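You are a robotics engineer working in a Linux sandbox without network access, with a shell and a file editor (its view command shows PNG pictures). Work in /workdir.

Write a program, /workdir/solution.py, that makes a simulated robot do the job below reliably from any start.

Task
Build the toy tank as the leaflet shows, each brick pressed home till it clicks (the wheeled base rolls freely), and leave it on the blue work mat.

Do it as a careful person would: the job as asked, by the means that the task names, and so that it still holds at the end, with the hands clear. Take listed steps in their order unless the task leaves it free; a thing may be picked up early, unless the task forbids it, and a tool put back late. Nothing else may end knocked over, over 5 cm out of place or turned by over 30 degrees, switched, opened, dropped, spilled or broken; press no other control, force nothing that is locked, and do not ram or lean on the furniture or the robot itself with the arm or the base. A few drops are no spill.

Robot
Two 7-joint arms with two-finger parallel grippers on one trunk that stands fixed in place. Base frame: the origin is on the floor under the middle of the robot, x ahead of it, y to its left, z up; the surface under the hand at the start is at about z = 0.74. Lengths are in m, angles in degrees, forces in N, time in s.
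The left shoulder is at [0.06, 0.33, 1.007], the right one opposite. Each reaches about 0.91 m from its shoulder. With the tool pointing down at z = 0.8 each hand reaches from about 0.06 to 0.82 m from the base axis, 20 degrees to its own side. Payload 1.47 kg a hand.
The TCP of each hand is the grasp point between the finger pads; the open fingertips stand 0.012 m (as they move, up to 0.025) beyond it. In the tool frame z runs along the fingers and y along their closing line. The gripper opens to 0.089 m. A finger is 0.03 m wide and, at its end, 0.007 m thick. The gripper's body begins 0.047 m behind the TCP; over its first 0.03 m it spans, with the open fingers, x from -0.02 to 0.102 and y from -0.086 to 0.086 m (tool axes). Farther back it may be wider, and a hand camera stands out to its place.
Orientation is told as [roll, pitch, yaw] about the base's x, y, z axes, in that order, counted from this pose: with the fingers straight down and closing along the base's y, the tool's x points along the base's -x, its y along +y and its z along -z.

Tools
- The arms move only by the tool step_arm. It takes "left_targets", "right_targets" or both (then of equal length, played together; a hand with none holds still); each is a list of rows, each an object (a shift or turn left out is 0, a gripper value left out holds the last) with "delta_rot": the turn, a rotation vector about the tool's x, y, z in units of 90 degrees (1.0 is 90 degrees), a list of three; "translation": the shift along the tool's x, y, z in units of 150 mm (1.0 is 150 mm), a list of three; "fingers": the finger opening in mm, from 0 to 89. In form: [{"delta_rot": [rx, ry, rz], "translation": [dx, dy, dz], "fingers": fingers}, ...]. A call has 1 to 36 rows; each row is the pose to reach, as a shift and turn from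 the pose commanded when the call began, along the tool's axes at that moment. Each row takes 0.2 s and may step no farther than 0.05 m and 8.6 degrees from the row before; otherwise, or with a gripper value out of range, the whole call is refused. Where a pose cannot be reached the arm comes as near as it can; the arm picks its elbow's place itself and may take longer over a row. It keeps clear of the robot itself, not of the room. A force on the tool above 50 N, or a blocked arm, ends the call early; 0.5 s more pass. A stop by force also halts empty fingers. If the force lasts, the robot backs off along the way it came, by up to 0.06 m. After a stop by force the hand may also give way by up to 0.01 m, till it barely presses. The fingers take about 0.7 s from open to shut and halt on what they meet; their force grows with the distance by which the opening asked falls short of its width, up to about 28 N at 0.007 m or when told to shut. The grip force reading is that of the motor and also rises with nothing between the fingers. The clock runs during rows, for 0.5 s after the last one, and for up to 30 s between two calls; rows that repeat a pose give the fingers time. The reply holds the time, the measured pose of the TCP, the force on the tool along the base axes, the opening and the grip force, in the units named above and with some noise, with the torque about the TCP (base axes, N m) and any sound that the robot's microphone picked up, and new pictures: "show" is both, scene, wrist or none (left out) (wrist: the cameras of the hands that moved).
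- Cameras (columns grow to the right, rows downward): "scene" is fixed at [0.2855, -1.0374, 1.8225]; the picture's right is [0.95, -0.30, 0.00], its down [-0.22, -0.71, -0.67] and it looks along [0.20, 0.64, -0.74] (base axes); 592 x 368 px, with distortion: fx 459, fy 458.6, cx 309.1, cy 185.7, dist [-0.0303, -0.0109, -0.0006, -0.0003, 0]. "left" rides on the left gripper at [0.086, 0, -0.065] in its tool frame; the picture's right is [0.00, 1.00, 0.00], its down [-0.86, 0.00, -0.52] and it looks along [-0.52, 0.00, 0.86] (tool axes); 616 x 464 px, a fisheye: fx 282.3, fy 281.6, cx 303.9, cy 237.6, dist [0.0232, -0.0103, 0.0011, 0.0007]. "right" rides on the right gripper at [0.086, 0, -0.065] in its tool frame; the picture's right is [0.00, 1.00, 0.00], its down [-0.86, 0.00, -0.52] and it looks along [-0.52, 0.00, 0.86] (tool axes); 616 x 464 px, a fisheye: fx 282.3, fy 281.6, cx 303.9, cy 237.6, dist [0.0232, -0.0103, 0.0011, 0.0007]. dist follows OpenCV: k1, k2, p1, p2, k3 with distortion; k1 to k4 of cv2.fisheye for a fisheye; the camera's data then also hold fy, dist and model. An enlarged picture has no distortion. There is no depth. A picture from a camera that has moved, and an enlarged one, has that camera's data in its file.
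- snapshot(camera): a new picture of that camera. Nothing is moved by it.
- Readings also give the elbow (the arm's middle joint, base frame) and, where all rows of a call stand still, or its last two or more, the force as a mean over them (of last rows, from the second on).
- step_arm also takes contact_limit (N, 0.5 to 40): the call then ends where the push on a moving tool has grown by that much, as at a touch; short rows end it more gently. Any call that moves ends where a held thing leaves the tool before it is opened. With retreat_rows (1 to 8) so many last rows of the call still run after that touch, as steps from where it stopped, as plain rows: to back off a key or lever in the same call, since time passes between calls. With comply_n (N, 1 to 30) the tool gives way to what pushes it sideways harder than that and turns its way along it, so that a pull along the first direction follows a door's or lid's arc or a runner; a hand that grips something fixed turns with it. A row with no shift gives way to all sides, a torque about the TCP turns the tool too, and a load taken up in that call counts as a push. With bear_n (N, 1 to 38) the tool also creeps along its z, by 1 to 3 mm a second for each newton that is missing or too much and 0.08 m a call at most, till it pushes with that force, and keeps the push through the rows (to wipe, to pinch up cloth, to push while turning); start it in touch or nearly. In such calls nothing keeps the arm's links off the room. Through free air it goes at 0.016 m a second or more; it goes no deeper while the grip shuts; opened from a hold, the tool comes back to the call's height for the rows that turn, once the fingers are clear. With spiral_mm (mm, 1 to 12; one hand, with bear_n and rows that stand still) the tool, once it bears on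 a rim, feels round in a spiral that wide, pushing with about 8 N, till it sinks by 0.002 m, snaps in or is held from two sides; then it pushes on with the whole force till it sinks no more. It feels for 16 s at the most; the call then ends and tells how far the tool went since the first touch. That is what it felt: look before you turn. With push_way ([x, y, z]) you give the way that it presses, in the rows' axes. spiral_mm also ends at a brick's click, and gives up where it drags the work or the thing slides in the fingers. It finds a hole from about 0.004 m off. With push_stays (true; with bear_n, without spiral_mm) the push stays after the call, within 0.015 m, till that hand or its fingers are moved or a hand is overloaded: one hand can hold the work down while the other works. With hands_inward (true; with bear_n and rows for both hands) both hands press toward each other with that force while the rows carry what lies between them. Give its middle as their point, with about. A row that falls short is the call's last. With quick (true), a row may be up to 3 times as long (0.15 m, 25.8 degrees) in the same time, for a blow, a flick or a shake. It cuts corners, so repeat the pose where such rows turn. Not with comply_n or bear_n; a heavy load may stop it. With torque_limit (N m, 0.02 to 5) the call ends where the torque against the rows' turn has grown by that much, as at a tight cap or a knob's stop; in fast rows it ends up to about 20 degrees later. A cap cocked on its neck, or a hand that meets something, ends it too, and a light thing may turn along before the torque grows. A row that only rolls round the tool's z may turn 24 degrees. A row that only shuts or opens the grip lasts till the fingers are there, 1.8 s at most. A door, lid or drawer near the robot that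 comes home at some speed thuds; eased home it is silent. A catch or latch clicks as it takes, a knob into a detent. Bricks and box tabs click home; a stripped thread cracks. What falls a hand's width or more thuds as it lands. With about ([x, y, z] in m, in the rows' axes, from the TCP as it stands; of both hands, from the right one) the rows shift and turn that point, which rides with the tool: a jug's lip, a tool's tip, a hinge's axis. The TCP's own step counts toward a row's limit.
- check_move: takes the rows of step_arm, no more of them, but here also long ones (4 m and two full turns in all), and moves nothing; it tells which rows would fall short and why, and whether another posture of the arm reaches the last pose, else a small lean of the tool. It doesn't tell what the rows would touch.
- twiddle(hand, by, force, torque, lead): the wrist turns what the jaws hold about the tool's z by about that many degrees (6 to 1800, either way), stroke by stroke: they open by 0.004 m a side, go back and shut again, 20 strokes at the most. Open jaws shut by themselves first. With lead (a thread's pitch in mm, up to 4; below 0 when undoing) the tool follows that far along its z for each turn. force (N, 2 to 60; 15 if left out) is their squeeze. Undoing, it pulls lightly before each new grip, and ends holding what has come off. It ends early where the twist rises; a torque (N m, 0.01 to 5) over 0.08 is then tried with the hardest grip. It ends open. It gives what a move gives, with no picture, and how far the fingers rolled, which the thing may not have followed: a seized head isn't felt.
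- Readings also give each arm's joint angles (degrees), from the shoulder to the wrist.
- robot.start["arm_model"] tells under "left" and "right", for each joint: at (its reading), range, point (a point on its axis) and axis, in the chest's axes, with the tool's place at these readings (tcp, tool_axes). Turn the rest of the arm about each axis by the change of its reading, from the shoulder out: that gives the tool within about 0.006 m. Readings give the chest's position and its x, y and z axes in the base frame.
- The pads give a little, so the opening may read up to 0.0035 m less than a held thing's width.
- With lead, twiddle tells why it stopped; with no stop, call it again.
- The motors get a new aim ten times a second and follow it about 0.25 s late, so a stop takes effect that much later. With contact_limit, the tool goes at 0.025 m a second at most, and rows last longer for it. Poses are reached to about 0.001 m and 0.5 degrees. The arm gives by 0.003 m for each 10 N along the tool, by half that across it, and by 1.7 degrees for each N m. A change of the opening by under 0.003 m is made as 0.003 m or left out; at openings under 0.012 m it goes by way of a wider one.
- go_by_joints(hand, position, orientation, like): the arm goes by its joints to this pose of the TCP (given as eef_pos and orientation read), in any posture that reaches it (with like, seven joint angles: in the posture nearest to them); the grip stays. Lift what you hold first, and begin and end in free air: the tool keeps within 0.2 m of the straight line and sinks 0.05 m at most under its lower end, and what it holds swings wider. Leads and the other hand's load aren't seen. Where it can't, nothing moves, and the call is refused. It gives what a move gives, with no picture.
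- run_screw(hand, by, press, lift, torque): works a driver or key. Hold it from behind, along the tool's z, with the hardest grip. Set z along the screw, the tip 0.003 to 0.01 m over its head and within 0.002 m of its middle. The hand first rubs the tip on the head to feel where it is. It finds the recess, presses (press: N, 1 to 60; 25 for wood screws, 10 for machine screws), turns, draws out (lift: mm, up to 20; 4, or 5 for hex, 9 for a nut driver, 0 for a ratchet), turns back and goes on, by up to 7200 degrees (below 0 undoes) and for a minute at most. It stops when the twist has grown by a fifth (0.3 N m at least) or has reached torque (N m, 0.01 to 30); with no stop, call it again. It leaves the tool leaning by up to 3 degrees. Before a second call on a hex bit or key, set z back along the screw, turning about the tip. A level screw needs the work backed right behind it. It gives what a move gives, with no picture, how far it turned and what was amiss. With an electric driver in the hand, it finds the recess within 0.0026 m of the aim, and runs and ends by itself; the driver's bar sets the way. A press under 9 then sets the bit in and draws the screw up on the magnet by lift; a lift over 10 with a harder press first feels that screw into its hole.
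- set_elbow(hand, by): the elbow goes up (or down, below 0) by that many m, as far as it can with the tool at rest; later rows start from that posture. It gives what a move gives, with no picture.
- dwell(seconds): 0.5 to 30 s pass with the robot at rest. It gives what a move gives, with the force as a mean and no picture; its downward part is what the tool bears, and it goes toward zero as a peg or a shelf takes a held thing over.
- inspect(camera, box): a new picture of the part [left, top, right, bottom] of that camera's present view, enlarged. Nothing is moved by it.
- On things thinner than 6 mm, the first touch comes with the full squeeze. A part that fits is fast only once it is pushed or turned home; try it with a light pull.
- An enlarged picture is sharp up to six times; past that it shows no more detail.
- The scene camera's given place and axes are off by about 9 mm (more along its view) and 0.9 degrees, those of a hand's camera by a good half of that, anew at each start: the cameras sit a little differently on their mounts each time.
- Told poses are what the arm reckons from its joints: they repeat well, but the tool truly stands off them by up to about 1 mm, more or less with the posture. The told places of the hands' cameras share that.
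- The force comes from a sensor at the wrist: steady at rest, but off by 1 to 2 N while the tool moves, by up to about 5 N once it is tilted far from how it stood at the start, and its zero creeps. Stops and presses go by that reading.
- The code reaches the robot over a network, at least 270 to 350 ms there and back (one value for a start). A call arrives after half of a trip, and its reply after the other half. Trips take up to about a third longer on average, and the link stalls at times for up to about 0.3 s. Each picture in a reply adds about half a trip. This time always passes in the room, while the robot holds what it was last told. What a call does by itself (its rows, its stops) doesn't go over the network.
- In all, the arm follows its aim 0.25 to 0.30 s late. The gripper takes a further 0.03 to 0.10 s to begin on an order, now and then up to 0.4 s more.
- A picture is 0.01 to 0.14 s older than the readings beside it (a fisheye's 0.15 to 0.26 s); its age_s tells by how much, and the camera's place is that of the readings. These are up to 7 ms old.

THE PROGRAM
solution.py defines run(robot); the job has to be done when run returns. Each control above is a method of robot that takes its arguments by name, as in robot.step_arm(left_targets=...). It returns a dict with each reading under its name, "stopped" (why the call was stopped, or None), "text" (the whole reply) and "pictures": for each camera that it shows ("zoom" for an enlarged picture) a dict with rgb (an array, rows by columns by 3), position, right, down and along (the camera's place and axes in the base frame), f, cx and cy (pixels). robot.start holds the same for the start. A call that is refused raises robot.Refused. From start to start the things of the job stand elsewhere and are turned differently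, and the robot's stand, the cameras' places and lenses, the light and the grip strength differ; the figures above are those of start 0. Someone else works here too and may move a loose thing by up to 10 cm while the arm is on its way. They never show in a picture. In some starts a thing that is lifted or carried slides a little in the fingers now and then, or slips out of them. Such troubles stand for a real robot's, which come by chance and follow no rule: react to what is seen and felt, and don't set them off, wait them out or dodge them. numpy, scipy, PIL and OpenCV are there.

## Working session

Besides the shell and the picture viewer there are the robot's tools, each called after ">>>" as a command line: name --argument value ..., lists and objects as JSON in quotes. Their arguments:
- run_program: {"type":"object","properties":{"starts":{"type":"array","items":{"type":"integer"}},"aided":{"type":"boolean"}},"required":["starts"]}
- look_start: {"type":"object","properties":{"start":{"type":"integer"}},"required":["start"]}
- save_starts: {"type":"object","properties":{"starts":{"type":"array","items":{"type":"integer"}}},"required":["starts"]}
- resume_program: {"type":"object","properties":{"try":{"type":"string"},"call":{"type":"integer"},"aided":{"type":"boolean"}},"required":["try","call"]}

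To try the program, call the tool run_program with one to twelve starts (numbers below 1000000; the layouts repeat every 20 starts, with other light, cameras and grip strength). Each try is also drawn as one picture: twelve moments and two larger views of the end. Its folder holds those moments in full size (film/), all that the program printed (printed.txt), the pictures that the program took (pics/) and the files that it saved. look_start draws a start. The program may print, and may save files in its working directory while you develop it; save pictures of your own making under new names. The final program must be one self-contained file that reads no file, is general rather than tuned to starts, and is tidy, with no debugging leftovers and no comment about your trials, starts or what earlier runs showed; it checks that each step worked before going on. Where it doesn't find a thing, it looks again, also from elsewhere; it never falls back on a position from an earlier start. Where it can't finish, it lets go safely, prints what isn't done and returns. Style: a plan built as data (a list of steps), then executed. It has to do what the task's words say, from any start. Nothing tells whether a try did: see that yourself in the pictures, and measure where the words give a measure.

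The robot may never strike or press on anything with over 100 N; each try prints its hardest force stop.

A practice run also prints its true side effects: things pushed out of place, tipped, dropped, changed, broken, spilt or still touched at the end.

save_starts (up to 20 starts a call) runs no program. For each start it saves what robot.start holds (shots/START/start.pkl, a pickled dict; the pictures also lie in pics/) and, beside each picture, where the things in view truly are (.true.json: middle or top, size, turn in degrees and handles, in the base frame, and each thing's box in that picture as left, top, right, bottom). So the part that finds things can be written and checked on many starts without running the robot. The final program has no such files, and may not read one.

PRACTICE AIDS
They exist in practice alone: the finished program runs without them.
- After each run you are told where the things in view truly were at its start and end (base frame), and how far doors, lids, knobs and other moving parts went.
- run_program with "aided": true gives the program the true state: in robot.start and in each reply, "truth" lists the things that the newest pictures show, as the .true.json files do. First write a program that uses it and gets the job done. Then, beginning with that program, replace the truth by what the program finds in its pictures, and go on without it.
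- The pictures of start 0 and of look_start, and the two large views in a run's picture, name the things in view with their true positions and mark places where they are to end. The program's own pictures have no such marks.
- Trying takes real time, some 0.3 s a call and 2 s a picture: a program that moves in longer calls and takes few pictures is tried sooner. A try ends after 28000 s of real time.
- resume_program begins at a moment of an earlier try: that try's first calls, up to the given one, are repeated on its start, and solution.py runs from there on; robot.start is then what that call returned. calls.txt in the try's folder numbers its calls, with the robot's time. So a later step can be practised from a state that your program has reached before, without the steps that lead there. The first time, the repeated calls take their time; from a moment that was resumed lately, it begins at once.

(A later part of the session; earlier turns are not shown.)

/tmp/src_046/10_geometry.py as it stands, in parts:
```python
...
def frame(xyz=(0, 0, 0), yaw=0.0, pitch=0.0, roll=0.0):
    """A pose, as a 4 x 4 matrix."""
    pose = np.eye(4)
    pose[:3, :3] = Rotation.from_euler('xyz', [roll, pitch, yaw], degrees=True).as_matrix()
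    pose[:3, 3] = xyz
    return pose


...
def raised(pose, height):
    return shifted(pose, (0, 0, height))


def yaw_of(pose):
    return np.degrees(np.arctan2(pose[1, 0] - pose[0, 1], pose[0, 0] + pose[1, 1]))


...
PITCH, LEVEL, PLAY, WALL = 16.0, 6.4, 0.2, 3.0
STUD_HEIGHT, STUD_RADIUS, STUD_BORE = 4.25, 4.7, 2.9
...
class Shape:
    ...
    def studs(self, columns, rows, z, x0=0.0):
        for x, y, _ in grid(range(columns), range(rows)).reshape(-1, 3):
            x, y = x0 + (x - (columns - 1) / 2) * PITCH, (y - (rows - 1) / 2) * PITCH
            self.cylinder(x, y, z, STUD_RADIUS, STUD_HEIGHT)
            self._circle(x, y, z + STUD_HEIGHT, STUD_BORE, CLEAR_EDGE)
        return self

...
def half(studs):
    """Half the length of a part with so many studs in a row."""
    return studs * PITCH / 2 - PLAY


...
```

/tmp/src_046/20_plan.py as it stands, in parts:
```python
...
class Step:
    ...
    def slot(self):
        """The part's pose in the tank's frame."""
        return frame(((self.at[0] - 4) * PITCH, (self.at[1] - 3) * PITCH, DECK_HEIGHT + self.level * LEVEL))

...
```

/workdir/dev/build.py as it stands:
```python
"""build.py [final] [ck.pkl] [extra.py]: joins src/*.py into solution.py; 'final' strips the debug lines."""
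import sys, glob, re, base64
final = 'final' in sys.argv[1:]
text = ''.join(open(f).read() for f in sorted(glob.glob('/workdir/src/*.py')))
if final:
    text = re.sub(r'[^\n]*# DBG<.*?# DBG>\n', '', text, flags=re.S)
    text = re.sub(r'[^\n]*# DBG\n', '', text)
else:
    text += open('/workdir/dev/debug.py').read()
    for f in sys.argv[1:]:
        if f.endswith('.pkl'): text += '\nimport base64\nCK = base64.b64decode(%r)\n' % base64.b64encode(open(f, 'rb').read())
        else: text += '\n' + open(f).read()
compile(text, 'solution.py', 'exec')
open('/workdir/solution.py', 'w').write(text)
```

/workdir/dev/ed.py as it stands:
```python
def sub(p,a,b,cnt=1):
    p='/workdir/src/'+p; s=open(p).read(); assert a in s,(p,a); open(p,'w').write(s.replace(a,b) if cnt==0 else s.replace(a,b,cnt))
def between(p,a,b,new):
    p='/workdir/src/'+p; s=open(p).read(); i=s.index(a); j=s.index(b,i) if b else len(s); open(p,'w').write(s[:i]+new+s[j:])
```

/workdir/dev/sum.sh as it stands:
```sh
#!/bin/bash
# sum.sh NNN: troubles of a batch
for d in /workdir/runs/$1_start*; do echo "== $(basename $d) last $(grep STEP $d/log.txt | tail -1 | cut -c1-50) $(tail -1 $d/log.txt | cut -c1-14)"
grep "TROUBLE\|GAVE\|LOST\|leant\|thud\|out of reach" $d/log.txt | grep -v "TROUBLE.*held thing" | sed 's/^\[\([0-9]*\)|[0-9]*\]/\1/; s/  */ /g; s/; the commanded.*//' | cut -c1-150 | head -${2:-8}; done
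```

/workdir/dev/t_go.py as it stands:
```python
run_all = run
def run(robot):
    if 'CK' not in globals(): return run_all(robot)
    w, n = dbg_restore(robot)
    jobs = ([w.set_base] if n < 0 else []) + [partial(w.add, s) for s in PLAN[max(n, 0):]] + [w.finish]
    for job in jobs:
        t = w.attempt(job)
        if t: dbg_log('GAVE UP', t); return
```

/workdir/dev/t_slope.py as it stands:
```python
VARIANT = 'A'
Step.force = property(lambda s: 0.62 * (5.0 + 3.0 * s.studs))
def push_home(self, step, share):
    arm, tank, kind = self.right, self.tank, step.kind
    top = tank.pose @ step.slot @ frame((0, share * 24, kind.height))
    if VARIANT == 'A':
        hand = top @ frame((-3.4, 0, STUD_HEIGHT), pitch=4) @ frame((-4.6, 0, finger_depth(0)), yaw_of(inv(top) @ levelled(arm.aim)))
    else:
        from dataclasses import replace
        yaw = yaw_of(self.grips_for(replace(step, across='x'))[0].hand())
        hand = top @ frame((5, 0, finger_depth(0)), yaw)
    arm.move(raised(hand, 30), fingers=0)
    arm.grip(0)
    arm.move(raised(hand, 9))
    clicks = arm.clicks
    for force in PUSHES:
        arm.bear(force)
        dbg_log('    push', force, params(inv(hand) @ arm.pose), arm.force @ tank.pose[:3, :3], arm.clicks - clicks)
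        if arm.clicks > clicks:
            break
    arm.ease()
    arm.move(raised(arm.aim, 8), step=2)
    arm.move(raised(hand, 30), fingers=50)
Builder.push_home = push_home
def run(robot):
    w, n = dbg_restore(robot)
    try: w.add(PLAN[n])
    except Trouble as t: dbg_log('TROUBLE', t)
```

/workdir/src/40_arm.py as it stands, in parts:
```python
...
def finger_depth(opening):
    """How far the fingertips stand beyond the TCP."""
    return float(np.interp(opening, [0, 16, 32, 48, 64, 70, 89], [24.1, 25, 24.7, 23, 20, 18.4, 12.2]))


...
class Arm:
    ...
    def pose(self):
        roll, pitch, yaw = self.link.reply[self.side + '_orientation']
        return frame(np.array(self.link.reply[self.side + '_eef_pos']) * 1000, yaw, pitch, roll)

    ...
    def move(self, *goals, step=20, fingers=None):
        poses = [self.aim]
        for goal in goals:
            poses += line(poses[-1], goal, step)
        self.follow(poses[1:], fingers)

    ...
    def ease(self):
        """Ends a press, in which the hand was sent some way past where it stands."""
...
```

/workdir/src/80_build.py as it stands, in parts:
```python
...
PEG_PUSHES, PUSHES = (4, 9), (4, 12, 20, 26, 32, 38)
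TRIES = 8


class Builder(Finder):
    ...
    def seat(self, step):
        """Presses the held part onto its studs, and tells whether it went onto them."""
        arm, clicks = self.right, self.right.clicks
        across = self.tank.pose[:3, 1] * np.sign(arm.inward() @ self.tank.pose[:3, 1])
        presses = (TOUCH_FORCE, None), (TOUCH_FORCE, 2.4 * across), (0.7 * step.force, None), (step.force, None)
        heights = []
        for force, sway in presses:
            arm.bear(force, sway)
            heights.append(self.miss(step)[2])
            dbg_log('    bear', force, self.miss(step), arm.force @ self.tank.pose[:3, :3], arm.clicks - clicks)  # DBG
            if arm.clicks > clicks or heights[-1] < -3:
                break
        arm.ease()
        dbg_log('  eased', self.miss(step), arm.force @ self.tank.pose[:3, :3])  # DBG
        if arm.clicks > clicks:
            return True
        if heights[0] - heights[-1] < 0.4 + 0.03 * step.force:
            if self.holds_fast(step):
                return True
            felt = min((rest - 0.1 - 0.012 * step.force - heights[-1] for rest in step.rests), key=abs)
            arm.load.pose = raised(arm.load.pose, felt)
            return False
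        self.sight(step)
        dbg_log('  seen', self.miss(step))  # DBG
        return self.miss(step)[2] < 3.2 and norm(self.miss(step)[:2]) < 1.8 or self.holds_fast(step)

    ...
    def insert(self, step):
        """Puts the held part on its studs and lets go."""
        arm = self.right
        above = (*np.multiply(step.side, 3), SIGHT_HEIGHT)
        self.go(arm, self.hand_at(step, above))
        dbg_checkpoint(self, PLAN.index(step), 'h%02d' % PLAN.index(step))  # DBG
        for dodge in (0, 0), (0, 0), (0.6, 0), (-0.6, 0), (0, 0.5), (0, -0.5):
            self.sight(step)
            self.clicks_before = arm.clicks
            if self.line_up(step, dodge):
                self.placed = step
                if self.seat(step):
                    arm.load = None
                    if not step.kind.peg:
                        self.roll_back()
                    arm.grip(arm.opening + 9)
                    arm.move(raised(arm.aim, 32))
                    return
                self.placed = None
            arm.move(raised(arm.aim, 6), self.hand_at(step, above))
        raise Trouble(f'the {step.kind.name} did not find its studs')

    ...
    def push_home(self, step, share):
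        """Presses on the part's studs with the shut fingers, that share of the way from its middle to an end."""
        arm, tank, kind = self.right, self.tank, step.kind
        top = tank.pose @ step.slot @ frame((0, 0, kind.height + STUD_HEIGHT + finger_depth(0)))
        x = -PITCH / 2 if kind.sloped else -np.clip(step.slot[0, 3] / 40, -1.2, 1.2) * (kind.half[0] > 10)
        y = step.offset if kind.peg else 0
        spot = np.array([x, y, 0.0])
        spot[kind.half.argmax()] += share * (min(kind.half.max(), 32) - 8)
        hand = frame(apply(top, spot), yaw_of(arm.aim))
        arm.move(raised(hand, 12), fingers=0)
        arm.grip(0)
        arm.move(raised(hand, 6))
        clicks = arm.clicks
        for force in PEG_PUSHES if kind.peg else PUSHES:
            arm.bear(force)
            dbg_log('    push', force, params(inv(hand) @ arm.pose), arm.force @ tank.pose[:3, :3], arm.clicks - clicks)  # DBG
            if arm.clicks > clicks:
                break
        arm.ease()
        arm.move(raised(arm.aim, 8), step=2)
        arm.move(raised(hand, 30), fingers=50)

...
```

>>> resume_program --try "046_start41" --call 423

```text
start 41: the program ran to its end; ended at 833 s after 34 calls; force stops 0; side effects: none; picture: runs/047_start41/film.png
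truly, at the start (base frame, m): blue work mat top [0.6, 0.0, 0.742], turned -90.0 degrees; dark grey wheeled base middle [0.545, -0.279, 0.758], turned 31.0 degrees; black two-by-six building plate middle [0.599, 0.473, 0.745], turned -172.0 degrees; black two-by-six building plate middle [0.58, 0.204, 0.745], turned 61.0 degrees; black two-by-six building plate middle [0.409, -0.117, 0.745], turned 97.0 degrees; green two-by-six brick middle [0.696, 0.349, 0.752], turned 148.0 degrees; green two-by-six brick middle [0.449, 0.165, 0.752], turned 16.0 degrees; yellow round brick middle [0.417, 0.327, 0.752], turned 35.0 degrees; yellow round brick middle [0.461, -0.434, 0.752], turned 139.0 degrees; green two-by-four sloped brick middle [0.667, 0.224, 0.752], turned -134.0 degrees; beige two-by-four building plate middle [0.545, -0.449, 0.745], turned -152.0 degrees; grey round brick middle [0.487, 0.346, 0.752], turned -27.0 degrees; light green two-by-four sloped brick middle [0.711, -0.221, 0.752], turned -29.0 degrees; light green two-by-four brick middle [0.418, 0.417, 0.752], turned 110.0 degrees; brown round brick middle [0.436, -0.026, 0.752], turned 103.0 degrees; dark grey one-by-eight brick middle [0.42, -0.247, 0.752], turned 96.0 degrees
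truly, at the end (base frame, m): blue work mat top [0.6, 0.0, 0.742], turned -90.0 degrees; dark grey wheeled base middle [0.586, -0.017, 0.76], turned 120.0 degrees; black two-by-six building plate middle [0.61, -0.058, 0.779], turned -150.0 degrees; black two-by-six building plate middle [0.562, 0.025, 0.779], turned 30.0 degrees; black two-by-six building plate middle [0.586, -0.017, 0.779], turned 30.0 degrees; green two-by-six brick middle [0.606, 0.013, 0.792], turned -60.0 degrees; green two-by-six brick middle [0.55, -0.019, 0.792], turned 120.0 degrees; yellow round brick middle [0.417, 0.327, 0.752], turned 35.0 degrees; yellow round brick middle [0.461, -0.434, 0.752], turned 139.0 degrees; green two-by-four sloped brick middle [0.61, -0.058, 0.792], turned -60.0 degrees; beige two-by-four building plate middle [0.545, -0.449, 0.745], turned -152.0 degrees; grey round brick middle [0.487, 0.346, 0.752], turned -27.0 degrees; light green two-by-four sloped brick middle [0.711, -0.221, 0.752], turned -29.0 degrees; light green two-by-four brick middle [0.418, 0.417, 0.752], turned 110.0 degrees; brown round brick middle [0.436, -0.026, 0.752], turned 103.0 degrees; dark grey one-by-eight brick middle [0.42, -0.247, 0.752], turned 96.0 degrees
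```

```bash
cd /workdir && grep -v "load\|lower\|tank " runs/047_start41/log.txt | cut -c1-150; sed -i "s/^VARIANT = 'A'/VARIANT = 'B'/" dev/t_slope.py; python dev/build.py runs/046_start41/ck423.pkl dev/t_slope.py
```

```text
[771|579] STEP 5 green slope
[774|582] CHECKPOINT h05 call 424
[782|592]     lined [-0.7  -0.15  5.99  0.03  0.15  0.27] [ 0.3 -0.5  0.4]
[784|594]     bear 4.00 [-0.36  0.32  3.1   0.03  0.25  0.27] [ 0.48 -2.    4.2 ] 0
[788|602]     bear 4.00 [ 0.2  -0.05  2.88 -0.07 -0.15  0.17] [ 0.51 -0.52  3.2 ] 0
[790|605]     bear 12.59 [ 0.06  0.04  2.68  0.23 -0.14  0.27] [ 0.47 -3.03 11.5 ] 0
[792|609]     bear 17.98 [-0.26  0.    2.58  0.53 -0.14  0.28] [ 0.61 -3.79 16.6 ] 0
[797|616]   eased [ 0.2   1.74  2.98  0.03 -0.25  0.17] [ 0.48 -0.16 -0.9 ]
[799|621]   pull 6.82 [ 0.69  1.67  6.72 -0.32 -0.12  0.23] 0.87
[805|630]   check [-0.   -0.    2.62  0.18 -0.47  0.  ] 0.96
[813|635]     push 4 [-0.09  0.04  2.32  0.01  0.1   0.  ] [0.5  0.06 0.9 ] 0
[815|638]     push 12 [-0.08  0.4   1.82  0.31  0.    0.  ] [ 0.43 -4.06 12.1 ] 0
[817|641]     push 20 [0.15 0.88 0.94 0.91 0.   0.  ] [ 0.54 -2.27 17.8 ] 0
[818|644]     push 26 [ 0.31  0.16 -0.66  1.2   0.1   0.1 ] [ 0.38 -1.95 22.9 ] 0
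[820|647]     push 32 [ 0.13  0.04 -0.77  1.6   0.1   0.1 ] [ 0.16 -3.32 30.5 ] 0
[822|650]   reply right heard: click
[822|650]     push 38 [ 0.36  0.02 -0.85  2.1   0.1   0.1 ] [ 0.27 -1.54 35.9 ] 1
[832|663]   check [-0.   -0.    0.06 -0.    0.16  0.  ] 0.95
```

>>> resume_program --try "046_start41" --call 423

```text
start 41: the program ran to its end; ended at 833 s after 33 calls; force stops 0; side effects: none; picture: runs/048_start41/film.png
truly, at the start (base frame, m): blue work mat top [0.6, 0.0, 0.742], turned -90.0 degrees; dark grey wheeled base middle [0.545, -0.279, 0.758], turned 31.0 degrees; black two-by-six building plate middle [0.599, 0.473, 0.745], turned -172.0 degrees; black two-by-six building plate middle [0.58, 0.204, 0.745], turned 61.0 degrees; black two-by-six building plate middle [0.409, -0.117, 0.745], turned 97.0 degrees; green two-by-six brick middle [0.696, 0.349, 0.752], turned 148.0 degrees; green two-by-six brick middle [0.449, 0.165, 0.752], turned 16.0 degrees; yellow round brick middle [0.417, 0.327, 0.752], turned 35.0 degrees; yellow round brick middle [0.461, -0.434, 0.752], turned 139.0 degrees; green two-by-four sloped brick middle [0.667, 0.224, 0.752], turned -134.0 degrees; beige two-by-four building plate middle [0.545, -0.449, 0.745], turned -152.0 degrees; grey round brick middle [0.487, 0.346, 0.752], turned -27.0 degrees; light green two-by-four sloped brick middle [0.711, -0.221, 0.752], turned -29.0 degrees; light green two-by-four brick middle [0.418, 0.417, 0.752], turned 110.0 degrees; brown round brick middle [0.436, -0.026, 0.752], turned 103.0 degrees; dark grey one-by-eight brick middle [0.42, -0.247, 0.752], turned 96.0 degrees
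truly, at the end (base frame, m): blue work mat top [0.6, 0.0, 0.742], turned -90.0 degrees; dark grey wheeled base middle [0.553, 0.043, 0.76], turned 120.0 degrees; black two-by-six building plate middle [0.577, 0.001, 0.779], turned -150.0 degrees; black two-by-six building plate middle [0.529, 0.085, 0.779], turned 30.0 degrees; black two-by-six building plate middle [0.553, 0.043, 0.779], turned 30.0 degrees; green two-by-six brick middle [0.573, 0.073, 0.792], turned -60.0 degrees; green two-by-six brick middle [0.517, 0.041, 0.792], turned 120.0 degrees; yellow round brick middle [0.417, 0.327, 0.752], turned 35.0 degrees; yellow round brick middle [0.461, -0.434, 0.752], turned 139.0 degrees; green two-by-four sloped brick middle [0.577, 0.001, 0.792], turned -61.0 degrees; beige two-by-four building plate middle [0.545, -0.449, 0.745], turned -152.0 degrees; grey round brick middle [0.487, 0.346, 0.752], turned -27.0 degrees; light green two-by-four sloped brick middle [0.711, -0.221, 0.752], turned -29.0 degrees; light green two-by-four brick middle [0.418, 0.417, 0.752], turned 110.0 degrees; brown round brick middle [0.436, -0.026, 0.752], turned 103.0 degrees; dark grey one-by-eight brick middle [0.42, -0.247, 0.752], turned 96.0 degrees
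```

```bash
cd /workdir && grep -v "load\|lower\|tank " runs/048_start41/log.txt | cut -c1-150
```

```text
[771|3] STEP 5 green slope
[774|5] CHECKPOINT h05 call 424
[782|15]     lined [ 0.02 -0.41  6.1   0.12  0.3   0.09] [ 0.2 -0.5  0.5]
[784|18]     bear 4.00 [ 0.24 -0.42  3.3   0.12  0.3   0.09] [ 0.39 -1.95  4.  ] 0
[788|26]     bear 4.00 [ 0.15 -0.37  3.1   0.12  0.3   0.09] [ 0.6  -0.57  3.1 ] 0
[790|29]     bear 12.59 [-0.07 -0.28  2.8   0.32  0.3   0.19] [ 0.55 -3.07 11.5 ] 0
[792|32]     bear 17.98 [-0.33  0.14  2.4   0.62  0.2   0.19] [ 0.54 -4.1  17.5 ] 0
[797|40]   eased [0.21 1.68 2.8  0.12 0.2  0.19] [ 0.58  0.01 -0.8 ]
[799|45]   pull 6.33 [ 0.75  1.06  6.15 -0.47 -0.22  0.12] 0.86
[805|52]   check [-0.   -0.    2.67  0.35 -0.26  0.  ] 0.95
[815|58]     push 4 [ 0.03 -0.3   2.93  0.1  -0.2   0.01] [ 0.48 -0.16  0.8 ] 0
[817|60]     push 12 [ -0.44   0.09 -15.27   0.1   -0.2    0.01] [0.55 0.15 0.8 ] 0
[818|63]     push 20 [  0.2   -0.4  -41.47   0.1   -0.2    0.01] [ 0.4  -0.11  0.5 ] 0
[820|65]     push 26 [ -4.05  -0.38 -52.87  -1.3    1.5    0.13] [ 0.29 -3.51 19.3 ] 0
[822|68]   reply right heard: click
[822|68]     push 32 [ -4.9   -1.04 -56.07  -4.33   2.85   1.32] [ 0.33 -1.23 26.6 ] 1
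```

```bash
cd /workdir && python - <<'E'
import sys; sys.path.insert(0,'dev')
from ed import *
between('80_build.py','''        """Presses on the part's studs with the shut fingers, that''','''        arm.move(raised(hand, 12), fingers=0)''','''        """Presses on the part's studs with the shut fingers, that share of the way from its middle to an end.
        On a slope the fingertips lean, so as to bear on the front of its one row of studs."""
        arm, tank, kind = self.right, self.tank, step.kind
        x = -PITCH / 2 if kind.sloped else -np.clip(step.slot[0, 3] / 40, -1.2, 1.2) * (kind.half[0] > 10)
        spot = np.array([x, step.offset if kind.peg else 0, kind.height + STUD_HEIGHT])
        spot[kind.half.argmax()] += share * (min(kind.half.max(), 32) - 8)
        top = tank.pose @ step.slot @ frame(spot, pitch=4 * kind.sloped)
        hand = top @ frame((0, 0, finger_depth(0)), yaw_of(arm.aim) - yaw_of(top))
''')
sub('80_build.py','''            if arm.clicks > clicks:
                break
        arm.ease()
        arm.move(raised(arm.aim, 8), step=2)''','''            if arm.clicks > clicks or arm.pose[2, 3] < hand[2, 3] - 4:
                break
        arm.ease()
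        arm.move(raised(arm.aim, 8), step=2)''')
sub('80_build.py',"for dodge in (0, 0), (0, 0), (0.6, 0), (-0.6, 0), (0, 0.5), (0, -0.5):","for dodge in DODGES:")
sub('80_build.py',"TRIES = 8\n","DODGES = (0, 0), (0, 0), (0.6, 0), (-0.6, 0), (0, 0.5), (0, -0.5), (1.1, 0), (-1.1, 0)\nTRIES = 8\n")
E
grep -n "def push_home" -A26 src/80_build.py; cat dev/ed.py; grep -h " push " runs/04[2-6]*/log.txt | awk '{gsub(/[\[\]]/," "); print $6}' | sort -n | sed -n '1,3p'
```

```text
260:    def push_home(self, step, share):
261-        """Presses on the part's studs with the shut fingers, that share of the way from its middle to an end.
262-        On a slope the fingertips lean, so as to bear on the front of its one row of studs."""
263-        arm, tank, kind = self.right, self.tank, step.kind
264-        x = -PITCH / 2 if kind.sloped else -np.clip(step.slot[0, 3] / 40, -1.2, 1.2) * (kind.half[0] > 10)
265-        spot = np.array([x, step.offset if kind.peg else 0, kind.height + STUD_HEIGHT])
266-        spot[kind.half.argmax()] += share * (min(kind.half.max(), 32) - 8)
267-        top = tank.pose @ step.slot @ frame(spot, pitch=4 * kind.sloped)
268-        hand = top @ frame((0, 0, finger_depth(0)), yaw_of(arm.aim) - yaw_of(top))
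269-        arm.move(raised(hand, 12), fingers=0)
270-        arm.grip(0)
271-        arm.move(raised(hand, 6))
272-        clicks = arm.clicks
273-        for force in PEG_PUSHES if kind.peg else PUSHES:
274-            arm.bear(force)
275-            dbg_log('    push', force, params(inv(hand) @ arm.pose), arm.force @ tank.pose[:3, :3], arm.clicks - clicks)  # DBG
276-            if arm.clicks > clicks or arm.pose[2, 3] < hand[2, 3] - 4:
277-                break
278-        arm.ease()
279-        arm.move(raised(arm.aim, 8), step=2)
280-        arm.move(raised(hand, 30), fingers=50)
281-
282-    def add(self, step):
283-        """Fetches a part and presses it home."""
284-        arm, table = self.right, self.table
285-        dbg_log('STEP', PLAN.index(step), step.kind.name)  # DBG
286-        self.tank = self.find(self.tank.kind)
def sub(p,a,b,cnt=1):
    p='/workdir/src/'+p; s=open(p).read(); assert a in s,(p,a); open(p,'w').write(s.replace(a,b) if cnt==0 else s.replace(a,b,cnt))
def between(p,a,b,new):
    p='/workdir/src/'+p; s=open(p).read(); i=s.index(a); j=s.index(b,i) if b else len(s); open(p,'w').write(s[:i]+new+s[j:])
-0.82
-0.82
-0.72
```

```bash
cd /workdir && python dev/build.py dev/t_go.py && python dev/names.py
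```

```text
unused local z in seen_from
unused local height in seen_from
unused local x in wheeled_base
unused local line in match
unused local across in match
unused local shape in search
unused local blockers in search
unused local labels in __init__
unused local stations in routes
unused local solids in travel
unused local without in obstacles
unused local xy in neighbours
unused local without in neighbours
unused local labels in blobs
unused local near in forget_doubtful
unused local x in stations
unused local y in stations
unused local poses in fit_mount
unused local cost in free_spot
unused local pose in lambda
unused local blockers in fit_loose
unused local topples in turnings
unused local slot in grips_for
unused local light in dbg_guess
unused local view in dbg_found
UNDEFINED CK in dbg_restore
unused ['dbg_guess']
unknown attrs ['CELL', '__dict__']
longest line 454 over 120: 22
```

>>> run_program --starts '[62,44,46,51,55,56,57,58,59]'

```text
start 62: the program ran to its end; ended at 1626 s after 841 calls; force stops 0; side effects: none; picture: runs/049_start62/film.png
truly, at the start (base frame, m): blue work mat top [0.45, -0.1, 0.742], turned -90.0 degrees; dark grey wheeled base middle [0.613, -0.382, 0.758], turned 103.0 degrees; black two-by-six building plate middle [0.534, 0.213, 0.745], turned 10.0 degrees; black two-by-six building plate middle [0.346, 0.2, 0.745], turned -105.0 degrees; black two-by-six building plate middle [0.296, -0.335, 0.745], turned 126.0 degrees; green two-by-six brick middle [0.329, 0.315, 0.752], turned -99.0 degrees; green two-by-six brick middle [0.463, 0.082, 0.752], turned -179.0 degrees; yellow round brick middle [0.334, 0.453, 0.752], turned 101.0 degrees; yellow round brick middle [0.372, -0.383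, 0.752], turned -85.0 degrees; green two-by-four sloped brick middle [0.286, -0.016, 0.752], turned -94.0 degrees; beige two-by-four building plate middle [0.458, -0.551, 0.745], turned -159.0 degrees; grey round brick middle [0.249, 0.202, 0.752], turned 117.0 degrees; light green two-by-four sloped brick middle [0.48, -0.4, 0.752], turned 79.0 degrees; light green two-by-four brick middle [0.263, 0.107, 0.752], turned -76.0 degrees; brown round brick middle [0.266, -0.437, 0.752], turned -130.0 degrees; dark grey one-by-eight brick middle [0.264, -0.143, 0.752], turned 130.0 degrees
truly, at the end (base frame, m): dark grey wheeled base middle [0.454, -0.118, 0.76], turned 117.0 degrees; black two-by-six building plate middle [0.477, -0.16, 0.779], turned -153.0 degrees; black two-by-six building plate middle [0.433, -0.075, 0.779], turned -153.0 degrees; black two-by-six building plate middle [0.455, -0.118, 0.779], turned -153.0 degrees; green two-by-six brick middle [0.476, -0.089, 0.792], turned -63.0 degrees; green two-by-six brick middle [0.419, -0.118, 0.792], turned -63.0 degrees; yellow round brick middle [0.516, -0.149, 0.792], turned 82.0 degrees; yellow round brick middle [0.445, -0.186, 0.792], turned -43.0 degrees; green two-by-four sloped brick middle [0.477, -0.16, 0.792], turned -63.0 degrees; beige two-by-four building plate middle [0.433, -0.075, 0.805], turned -153.0 degrees; grey round brick middle [0.466, -0.157, 0.811], turned 70.0 degrees; light green two-by-four sloped brick middle [0.462, -0.132, 0.811], turned -63.0 degrees; light green two-by-four brick middle [0.447, -0.103, 0.811], turned 27.0 degrees; brown round brick middle [0.433, -0.075, 0.818], turned 27.0 degrees; dark grey one-by-eight brick middle [0.462, -0.15, 0.831], turned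 117.0 degrees; light green one-by-three brick middle [0.458, -0.107, 0.831], turned -63.0 degrees
The tank stands on the mat, and all 19 parts clicked home.

start 44: the program ran to its end; ended at 1811 s after 937 calls; force stops 0; side effects: none; picture: runs/049_start44/film.png
truly, at the start (base frame, m): blue work mat top [0.55, 0.0, 0.742], turned -90.0 degrees; dark grey wheeled base middle [0.605, -0.284, 0.758], turned -70.0 degrees; black two-by-six building plate middle [0.576, 0.433, 0.745], turned 43.0 degrees; black two-by-six building plate middle [0.413, 0.064, 0.747], turned 5.0 degrees; black two-by-six building plate middle [0.534, -0.071, 0.747], turned -51.0 degrees; green two-by-six brick middle [0.392, 0.552, 0.752], turned 46.0 degrees; green two-by-six brick middle [0.641, 0.207, 0.752], turned -58.0 degrees; yellow round brick middle [0.555, 0.209, 0.752], turned 27.0 degrees; yellow round brick middle [0.366, -0.253, 0.752], turned -40.0 degrees; green two-by-four sloped brick middle [0.482, 0.202, 0.752], turned 97.0 degrees; beige two-by-four building plate middle [0.473, -0.363, 0.745], turned 89.0 degrees; grey round brick middle [0.484, 0.368, 0.752], turned 71.0 degrees; light green two-by-four sloped brick middle [0.404, -0.46, 0.752], turned 139.0 degrees; light green two-by-four brick middle [0.756, 0.307, 0.752], turned -50.0 degrees; brown round brick middle [0.556, -0.418, 0.752], turned 46.0 degrees; dark grey one-by-eight brick middle [0.362, -0.147, 0.752], turned -72.0 degrees
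truly, at the end (base frame, m): blue work mat top [0.55, 0.0, 0.742], turned -90.0 degrees; dark grey wheeled base middle [0.578, 0.024, 0.76], turned -56.0 degrees; black two-by-six building plate middle [0.605, -0.016, 0.779], turned 34.0 degrees; black two-by-six building plate middle [0.578, 0.024, 0.779], turned -146.0 degrees; black two-by-six building plate middle [0.551, 0.064, 0.779], turned -146.0 degrees; green two-by-six brick middle [0.595, 0.055, 0.792], turned 124.0 degrees; green two-by-six brick middle [0.543, 0.019, 0.792], turned 124.0 degrees; yellow round brick middle [0.643, 0.0, 0.792], turned 76.0 degrees; yellow round brick middle [0.576, -0.045, 0.792], turned -20.0 degrees; green two-by-four sloped brick middle [0.605, -0.016, 0.792], turned -56.0 degrees; beige two-by-four building plate middle [0.551, 0.064, 0.805], turned -146.0 degrees; grey round brick middle [0.594, -0.014, 0.811], turned 60.0 degrees; light green two-by-four sloped brick middle [0.587, 0.011, 0.811], turned -56.0 degrees; light green two-by-four brick middle [0.569, 0.037, 0.811], turned 34.0 degrees; brown round brick middle [0.551, 0.064, 0.818], turned -146.0 degrees; dark grey one-by-eight brick middle [0.589, -0.007, 0.831], turned -56.0 degrees
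The tank stands on the mat, and all 19 parts clicked home.

start 46: the program ran to its end; ended at 1658 s after 840 calls; force stops 0; side effects: none; picture: runs/049_start46/film.png
truly, at the start (base frame, m): blue work mat top [0.55, 0.0, 0.742], turned -90.0 degrees; dark grey wheeled base middle [0.619, -0.326, 0.758], turned -12.0 degrees; black two-by-six building plate middle [0.646, 0.464, 0.745], turned 162.0 degrees; black two-by-six building plate middle [0.497, 0.239, 0.745], turned 91.0 degrees; black two-by-six building plate middle [0.344, -0.182, 0.745], turned -74.0 degrees; green two-by-six brick middle [0.541, 0.383, 0.752], turned -77.0 degrees; green two-by-six brick middle [0.396, 0.212, 0.752], turned -165.0 degrees; yellow round brick middle [0.382, 0.443, 0.752], turned -113.0 degrees; yellow round brick middle [0.605, -0.447, 0.752], turned 105.0 degrees; green two-by-four sloped brick middle [0.409, 0.332, 0.752], turned 180.0 degrees; beige two-by-four building plate middle [0.378, -0.341, 0.745], turned 159.0 degrees; grey round brick middle [0.381, 0.028, 0.752], turned 51.0 degrees; light green two-by-four sloped brick middle [0.548, -0.219, 0.752], turned 57.0 degrees; light green two-by-four brick middle [0.49, 0.541, 0.752], turned -7.0 degrees; brown round brick middle [0.627, -0.208, 0.752], turned -76.0 degrees; dark grey one-by-eight brick middle [0.435, -0.223, 0.752], turned 116.0 degrees
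truly, at the end (base frame, m): dark grey wheeled base middle [0.535, -0.03, 0.76], turned -56.0 degrees; black two-by-six building plate middle [0.562, -0.07, 0.779], turned 34.0 degrees; black two-by-six building plate middle [0.508, 0.01, 0.779], turned 34.0 degrees; black two-by-six building plate middle [0.535, -0.03, 0.779], turned -146.0 degrees; green two-by-six brick middle [0.553, 0.001, 0.792], turned -56.0 degrees; green two-by-six brick middle [0.499, -0.035, 0.792], turned -56.0 degrees; yellow round brick middle [0.6, -0.054, 0.792], turned -125.0 degrees; yellow round brick middle [0.533, -0.099, 0.792], turned 153.0 degrees; green two-by-four sloped brick middle [0.562, -0.07, 0.792], turned -56.0 degrees; beige two-by-four building plate middle [0.508, 0.01, 0.805], turned -146.0 degrees; grey round brick middle [0.551, -0.068, 0.811], turned 54.0 degrees; light green two-by-four sloped brick middle [0.544, -0.043, 0.811], turned -56.0 degrees; light green two-by-four brick middle [0.526, -0.017, 0.811], turned 34.0 degrees; brown round brick middle [0.508, 0.01, 0.818], turned 124.0 degrees; dark grey one-by-eight brick middle [0.546, -0.061, 0.831], turned -56.0 degrees; light green one-by-three brick middle [0.537, -0.019, 0.831], turned 124.0 degrees
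The tank stands on the mat, and all 19 parts clicked home.

start 51: the program ran to its end; ended at 1243 s after 633 calls; force stops 1, the hardest at 50 N; side effects: none; picture: runs/049_start51/film.png
truly, at the start (base frame, m): blue work mat top [0.5, -0.2, 0.742], turned -90.0 degrees; dark grey wheeled base middle [0.564, -0.53, 0.758], turned -167.0 degrees; black two-by-six building plate middle [0.545, 0.016, 0.745], turned 56.0 degrees; black two-by-six building plate middle [0.368, -0.116, 0.747], turned 6.0 degrees; black two-by-six building plate middle [0.534, -0.409, 0.745], turned 137.0 degrees; green two-by-six brick middle [0.6, 0.202, 0.752], turned 79.0 degrees; green two-by-six brick middle [0.509, 0.191, 0.752], turned -149.0 degrees; yellow round brick middle [0.449, -0.052, 0.752], turned -163.0 degrees; yellow round brick middle [0.306, -0.648, 0.752], turned 117.0 degrees; green two-by-four sloped brick middle [0.449, 0.072, 0.752], turned 108.0 degrees; beige two-by-four building plate middle [0.37, -0.588, 0.745], turned 42.0 degrees; grey round brick middle [0.33, -0.275, 0.752], turned 164.0 degrees; light green two-by-four sloped brick middle [0.526, -0.672, 0.752], turned 45.0 degrees; light green two-by-four brick middle [0.454, 0.32, 0.752], turned 143.0 degrees; brown round brick middle [0.443, -0.675, 0.752], turned -173.0 degrees; dark grey one-by-eight brick middle [0.321, -0.446, 0.752], turned 68.0 degrees
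truly, at the end (base frame, m): dark grey wheeled base middle [0.482, -0.191, 0.76], turned -75.0 degrees; black two-by-six building plate middle [0.494, -0.237, 0.779], turned 15.0 degrees; black two-by-six building plate middle [0.482, -0.191, 0.779], turned 15.0 degrees; black two-by-six building plate middle [0.47, -0.144, 0.779], turned -165.0 degrees; green two-by-six brick middle [0.509, -0.167, 0.792], turned 105.0 degrees; green two-by-six brick middle [0.447, -0.183, 0.792], turned -75.0 degrees; yellow round brick middle [0.534, -0.235, 0.792], turned -178.0 degrees; yellow round brick middle [0.457, -0.255, 0.792], turned 177.0 degrees; green two-by-four sloped brick middle [0.494, -0.237, 0.792], turned -76.0 degrees; beige two-by-four building plate middle [0.47, -0.144, 0.805], turned 15.0 degrees; grey round brick middle [0.484, -0.231, 0.811], turned -151.0 degrees; light green two-by-four sloped brick middle [0.486, -0.206, 0.811], turned -75.0 degrees; light green two-by-four brick middle [0.478, -0.175, 0.811], turned -165.0 degrees; brown round brick middle [0.47, -0.144, 0.818], turned 15.0 degrees; dark grey one-by-eight brick middle [0.482, -0.224, 0.831], turned -75.0 degrees; light green one-by-three brick middle [0.488, -0.181, 0.831], turned -76.0 degrees
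The tank stands on the mat, and all 19 parts clicked home.

start 55: the program ran to its end; ended at 1642 s after 855 calls; force stops 0; side effects: none; picture: runs/049_start55/film.png
truly, at the start (base frame, m): blue work mat top [0.6, -0.05, 0.742], turned -90.0 degrees; dark grey wheeled base middle [0.668, -0.402, 0.758], turned 129.0 degrees; black two-by-six building plate middle [0.666, 0.136, 0.745], turned 159.0 degrees; black two-by-six building plate middle [0.423, -0.084, 0.745], turned 66.0 degrees; black two-by-six building plate middle [0.481, -0.329, 0.745], turned -90.0 degrees; green two-by-six brick middle [0.439, 0.423, 0.752], turned -74.0 degrees; green two-by-six brick middle [0.551, 0.218, 0.752], turned 45.0 degrees; yellow round brick middle [0.437, 0.042, 0.752], turned -123.0 degrees; yellow round brick middle [0.385, -0.3, 0.752], turned 145.0 degrees; green two-by-four sloped brick middle [0.623, 0.357, 0.752], turned 5.0 degrees; beige two-by-four building plate middle [0.55, -0.486, 0.745], turned -109.0 degrees; grey round brick middle [0.391, 0.136, 0.752], turned 159.0 degrees; light green two-by-four sloped brick middle [0.598, -0.262, 0.752], turned 104.0 degrees; light green two-by-four brick middle [0.452, 0.321, 0.752], turned -99.0 degrees; brown round brick middle [0.477, -0.463, 0.752], turned 22.0 degrees; dark grey one-by-eight brick middle [0.425, -0.313, 0.752], turned 92.0 degrees
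truly, at the end (base frame, m): blue work mat top [0.6, -0.05, 0.742], turned -90.0 degrees; dark grey wheeled base middle [0.594, -0.066, 0.76], turned 114.0 degrees; black two-by-six building plate middle [0.613, -0.11, 0.779], turned 24.0 degrees; black two-by-six building plate middle [0.574, -0.022, 0.779], turned 24.0 degrees; black two-by-six building plate middle [0.594, -0.066, 0.779], turned -156.0 degrees; green two-by-six brick middle [0.616, -0.038, 0.792], turned -66.0 degrees; green two-by-six brick middle [0.558, -0.065, 0.792], turned 114.0 degrees; yellow round brick middle [0.653, -0.101, 0.792], turned -143.0 degrees; yellow round brick middle [0.58, -0.134, 0.792], turned 170.0 degrees; green two-by-four sloped brick middle [0.613, -0.11, 0.792], turned -66.0 degrees; beige two-by-four building plate middle [0.574, -0.022, 0.805], turned -156.0 degrees; grey round brick middle [0.603, -0.106, 0.811], turned 123.0 degrees; light green two-by-four sloped brick middle [0.6, -0.081, 0.811], turned -66.0 degrees; light green two-by-four brick middle [0.587, -0.051, 0.811], turned 24.0 degrees; brown round brick middle [0.574, -0.022, 0.818], turned 115.0 degrees; dark grey one-by-eight brick middle [0.6, -0.098, 0.831], turned 114.0 degrees
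The tank stands on the mat, and all 19 parts clicked home.

start 56: the program ran to its end; ended at 2571 s after 1109 calls; force stops 0; side effects: none; picture: runs/049_start56/film.png
truly, at the start (base frame, m): blue work mat top [0.6, -0.1, 0.742], turned -90.0 degrees; dark grey wheeled base middle [0.651, -0.409, 0.758], turned 25.0 degrees; black two-by-six building plate middle [0.57, 0.38, 0.745], turned -111.0 degrees; black two-by-six building plate middle [0.808, 0.155, 0.745], turned 173.0 degrees; black two-by-six building plate middle [0.658, -0.265, 0.747], turned 80.0 degrees; green two-by-six brick middle [0.594, 0.19, 0.752], turned -91.0 degrees; green two-by-six brick middle [0.5, 0.159, 0.752], turned -171.0 degrees; yellow round brick middle [0.409, 0.046, 0.752], turned -76.0 degrees; yellow round brick middle [0.487, -0.303, 0.752], turned 30.0 degrees; green two-by-four sloped brick middle [0.517, 0.082, 0.752], turned -99.0 degrees; beige two-by-four building plate middle [0.455, -0.582, 0.745], turned 169.0 degrees; grey round brick middle [0.433, 0.005, 0.752], turned 35.0 degrees; light green two-by-four sloped brick middle [0.423, -0.278, 0.752], turned 30.0 degrees; light green two-by-four brick middle [0.438, 0.243, 0.752], turned 81.0 degrees; brown round brick middle [0.614, -0.546, 0.752], turned 174.0 degrees; dark grey one-by-eight brick middle [0.512, -0.477, 0.752], turned -89.0 degrees
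truly, at the end (base frame, m): blue work mat top [0.6, -0.1, 0.742], turned -90.0 degrees; dark grey wheeled base middle [0.594, -0.069, 0.76], turned 116.0 degrees; black two-by-six building plate middle [0.573, -0.026, 0.779], turned -154.0 degrees; black two-by-six building plate middle [0.614, -0.112, 0.779], turned -154.0 degrees; black two-by-six building plate middle [0.594, -0.069, 0.779], turned 26.0 degrees; green two-by-six brick middle [0.616, -0.041, 0.792], turned -64.0 degrees; green two-by-six brick middle [0.558, -0.068, 0.792], turned -64.0 degrees; yellow round brick middle [0.654, -0.102, 0.792], turned -95.0 degrees; yellow round brick middle [0.582, -0.137, 0.792], turned 56.0 degrees; green two-by-four sloped brick middle [0.614, -0.112, 0.792], turned -64.0 degrees; beige two-by-four building plate middle [0.573, -0.026, 0.805], turned -154.0 degrees; grey round brick middle [0.604, -0.109, 0.811], turned 16.0 degrees; light green two-by-four sloped brick middle [0.601, -0.084, 0.811], turned -64.0 degrees; light green two-by-four brick middle [0.587, -0.055, 0.811], turned -154.0 degrees; brown round brick middle [0.573, -0.026, 0.818], turned -64.0 degrees; dark grey one-by-eight brick middle [0.6, -0.101, 0.831], turned 116.0 degrees
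Stopped, because no black round brick was found. Not done:
  press on a black round brick (picture 9)
  press on a beige round plate (picture 10)
  leave the tank on the mat

start 57: the program ran to its end; ended at 1604 s after 843 calls; force stops 0; side effects: none; picture: runs/049_start57/film.png
truly, at the start (base frame, m): blue work mat top [0.55, -0.1, 0.742], turned -90.0 degrees; dark grey wheeled base middle [0.571, -0.479, 0.758], turned -87.0 degrees; black two-by-six building plate middle [0.422, 0.058, 0.747], turned 130.0 degrees; black two-by-six building plate middle [0.55, 0.061, 0.745], turned -5.0 degrees; black two-by-six building plate middle [0.396, -0.272, 0.745], turned -166.0 degrees; green two-by-six brick middle [0.718, 0.172, 0.752], turned 43.0 degrees; green two-by-six brick middle [0.519, 0.354, 0.752], turned 160.0 degrees; yellow round brick middle [0.35, -0.093, 0.752], turned -116.0 degrees; yellow round brick middle [0.399, -0.113, 0.752], turned 118.0 degrees; green two-by-four sloped brick middle [0.38, 0.168, 0.752], turned -136.0 degrees; beige two-by-four building plate middle [0.504, -0.295, 0.745], turned 55.0 degrees; grey round brick middle [0.613, 0.173, 0.752], turned -168.0 degrees; light green two-by-four sloped brick middle [0.393, -0.531, 0.752], turned -77.0 degrees; light green two-by-four brick middle [0.44, 0.274, 0.752], turned -148.0 degrees; brown round brick middle [0.407, -0.465, 0.752], turned -46.0 degrees; dark grey one-by-eight brick middle [0.465, -0.42, 0.752], turned 88.0 degrees
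truly, at the end (base frame, m): dark grey wheeled base middle [0.531, -0.114, 0.76], turned -67.0 degrees; black two-by-six building plate middle [0.513, -0.069, 0.779], turned 23.0 degrees; black two-by-six building plate middle [0.55, -0.158, 0.779], turned 23.0 degrees; black two-by-six building plate middle [0.531, -0.114, 0.779], turned -157.0 degrees; green two-by-six brick middle [0.555, -0.086, 0.792], turned 113.0 degrees; green two-by-six brick middle [0.496, -0.111, 0.792], turned -67.0 degrees; yellow round brick middle [0.517, -0.181, 0.792], turned -137.0 degrees; yellow round brick middle [0.59, -0.149, 0.792], turned -9.0 degrees; green two-by-four sloped brick middle [0.55, -0.158, 0.792], turned -67.0 degrees; beige two-by-four building plate middle [0.513, -0.069, 0.805], turned 23.0 degrees; grey round brick middle [0.54, -0.154, 0.811], turned -174.0 degrees; light green two-by-four sloped brick middle [0.538, -0.128, 0.811], turned -67.0 degrees; light green two-by-four brick middle [0.525, -0.099, 0.811], turned -157.0 degrees; brown round brick middle [0.513, -0.069, 0.818], turned 113.0 degrees; dark grey one-by-eight brick middle [0.537, -0.146, 0.83], turned -67.0 degrees; light green one-by-three brick middle [0.536, -0.103, 0.83], turned 113.0 degrees
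The tank stands on the mat, and all 19 parts clicked home.

start 58: the program ran to its end; ended at 1870 s after 919 calls; force stops 0; side effects: none; picture: runs/049_start58/film.png
truly, at the start (base frame, m): blue work mat top [0.5, -0.1, 0.742], turned -90.0 degrees; dark grey wheeled base middle [0.615, -0.509, 0.758], turned 112.0 degrees; black two-by-six building plate middle [0.459, 0.104, 0.745], turned -66.0 degrees; black two-by-six building plate middle [0.439, 0.231, 0.745], turned -177.0 degrees; black two-by-six building plate middle [0.417, -0.442, 0.745], turned 73.0 degrees; green two-by-six brick middle [0.367, 0.349, 0.752], turned -151.0 degrees; green two-by-six brick middle [0.564, 0.085, 0.752], turned -25.0 degrees; yellow round brick middle [0.351, 0.151, 0.752], turned -48.0 degrees; yellow round brick middle [0.434, -0.348, 0.752], turned -81.0 degrees; green two-by-four sloped brick middle [0.333, 0.242, 0.752], turned 3.0 degrees; beige two-by-four building plate middle [0.334, -0.502, 0.745], turned -107.0 degrees; grey round brick middle [0.279, -0.044, 0.752], turned 112.0 degrees; light green two-by-four sloped brick middle [0.542, -0.292, 0.752], turned 170.0 degrees; light green two-by-four brick middle [0.624, 0.281, 0.752], turned 136.0 degrees; brown round brick middle [0.492, -0.412, 0.752], turned -115.0 degrees; dark grey one-by-eight brick middle [0.357, -0.163, 0.753], turned 46.0 degrees
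truly, at the end (base frame, m): dark grey wheeled base middle [0.484, -0.13, 0.76], turned 117.0 degrees; black two-by-six building plate middle [0.462, -0.087, 0.779], turned -153.0 degrees; black two-by-six building plate middle [0.506, -0.173, 0.779], turned -153.0 degrees; black two-by-six building plate middle [0.484, -0.13, 0.779], turned -153.0 degrees; green two-by-six brick middle [0.506, -0.101, 0.792], turned -63.0 degrees; green two-by-six brick middle [0.448, -0.13, 0.792], turned -63.0 degrees; yellow round brick middle [0.545, -0.162, 0.792], turned -81.0 degrees; yellow round brick middle [0.474, -0.198, 0.792], turned -54.0 degrees; green two-by-four sloped brick middle [0.506, -0.173, 0.792], turned -63.0 degrees; beige two-by-four building plate middle [0.463, -0.087, 0.805], turned 27.0 degrees; grey round brick middle [0.495, -0.17, 0.811], turned 79.0 degrees; light green two-by-four sloped brick middle [0.491, -0.144, 0.811], turned -63.0 degrees; light green two-by-four brick middle [0.477, -0.116, 0.811], turned -153.0 degrees; brown round brick middle [0.463, -0.087, 0.818], turned 27.0 degrees; dark grey one-by-eight brick middle [0.492, -0.162, 0.831], turned 117.0 degrees; light green one-by-three brick middle [0.488, -0.119, 0.831], turned 117.0 degrees
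The tank stands on the mat, and all 19 parts clicked home.

start 59: the program ran to its end; ended at 1383 s after 713 calls; force stops 0; side effects: none; picture: runs/049_start59/film.png
truly, at the start (base frame, m): blue work mat top [0.65, -0.2, 0.742], turned -90.0 degrees; dark grey wheeled base middle [0.72, -0.576, 0.758], turned 86.0 degrees; black two-by-six building plate middle [0.633, 0.218, 0.745], turned 87.0 degrees; black two-by-six building plate middle [0.626, 0.065, 0.745], turned 146.0 degrees; black two-by-six building plate middle [0.742, -0.408, 0.745], turned 93.0 degrees; green two-by-six brick middle [0.731, 0.234, 0.752], turned -136.0 degrees; green two-by-six brick middle [0.5, -0.154, 0.753], turned -64.0 degrees; yellow round brick middle [0.547, 0.219, 0.752], turned -57.0 degrees; yellow round brick middle [0.605, -0.514, 0.752], turned 136.0 degrees; green two-by-four sloped brick middle [0.484, -0.014, 0.752], turned -174.0 degrees; beige two-by-four building plate middle [0.598, -0.615, 0.745], turned 125.0 degrees; grey round brick middle [0.483, -0.075, 0.752], turned 136.0 degrees; light green two-by-four sloped brick middle [0.488, -0.405, 0.752], turned 39.0 degrees; light green two-by-four brick middle [0.484, 0.183, 0.752], turned -116.0 degrees; brown round brick middle [0.481, -0.311, 0.752], turned -79.0 degrees; dark grey one-by-eight brick middle [0.597, -0.418, 0.752], turned -153.0 degrees
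truly, at the end (base frame, m): blue work mat top [0.65, -0.2, 0.742], turned -90.0 degrees; dark grey wheeled base middle [0.663, -0.218, 0.76], turned 98.0 degrees; black two-by-six building plate middle [0.67, -0.265, 0.779], turned 8.0 degrees; black two-by-six building plate middle [0.657, -0.17, 0.779], turned -172.0 degrees; black two-by-six building plate middle [0.663, -0.218, 0.779], turned -172.0 degrees; green two-by-six brick middle [0.693, -0.197, 0.792], turned -82.0 degrees; green two-by-six brick middle [0.63, -0.206, 0.792], turned 98.0 degrees; yellow round brick middle [0.711, -0.268, 0.792], turned -80.0 degrees; yellow round brick middle [0.632, -0.279, 0.792], turned 160.0 degrees; green two-by-four sloped brick middle [0.67, -0.265, 0.792], turned -82.0 degrees; beige two-by-four building plate middle [0.657, -0.17, 0.805], turned -172.0 degrees; grey round brick middle [0.661, -0.258, 0.811], turned 114.0 degrees; light green two-by-four sloped brick middle [0.666, -0.233, 0.811], turned -82.0 degrees; light green two-by-four brick middle [0.661, -0.202, 0.811], turned 8.0 degrees; brown round brick middle [0.657, -0.17, 0.818], turned 8.0 degrees; dark grey one-by-eight brick middle [0.66, -0.25, 0.831], turned -82.0 degrees
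The tank stands on the mat, and all 19 parts clicked home.
```

```bash
cd /workdir && sh dev/sum.sh 049 2>&1 | cut -c1-170 | head -60
```

```text
== 049_start44 last [1716|1909] STEP 18 beige round plate [1803|1986]   
1712 TROUBLE inspect was refused: the box must be [left, top, right, bottom]
== 049_start46 last [1592|1811] STEP 18 beige round plate [1650|1877]   
1211 TROUBLE the dark grey 1x8 brick is not where it was
== 049_start51 last [1185|1428] STEP 18 beige round plate [1237|1495]   
== 049_start55 last [1574|1776] STEP 18 beige round plate [1625|1829] CH
== 049_start56 last [1307|1556] STEP 17 black round brick [2571|2949] GA
1460 TROUBLE the black round brick did not click home
2058 TROUBLE no black round brick was found
2571 GAVE UP no black round brick was found
== 049_start57 last [1540|1767] STEP 18 beige round plate [1588|1824] CH
864 TROUBLE the grey round brick is not where it was
== 049_start58 last [1811|2241] STEP 18 beige round plate [1854|2284] CH
276 LOST black 2x6 plate [ 479.3 -129.7 832.4] after 9.80 [ 61.9 311.8 64.9] to tank 0.65
733 TROUBLE the black 2x6 plate did not find its studs
1675 TROUBLE the green 2x3 plate is not where it was
== 049_start59 last [1326|1604] STEP 18 beige round plate [1369|1662] CH
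== 049_start62 last [1566|1830] STEP 18 beige round plate [1619|1884]   
```

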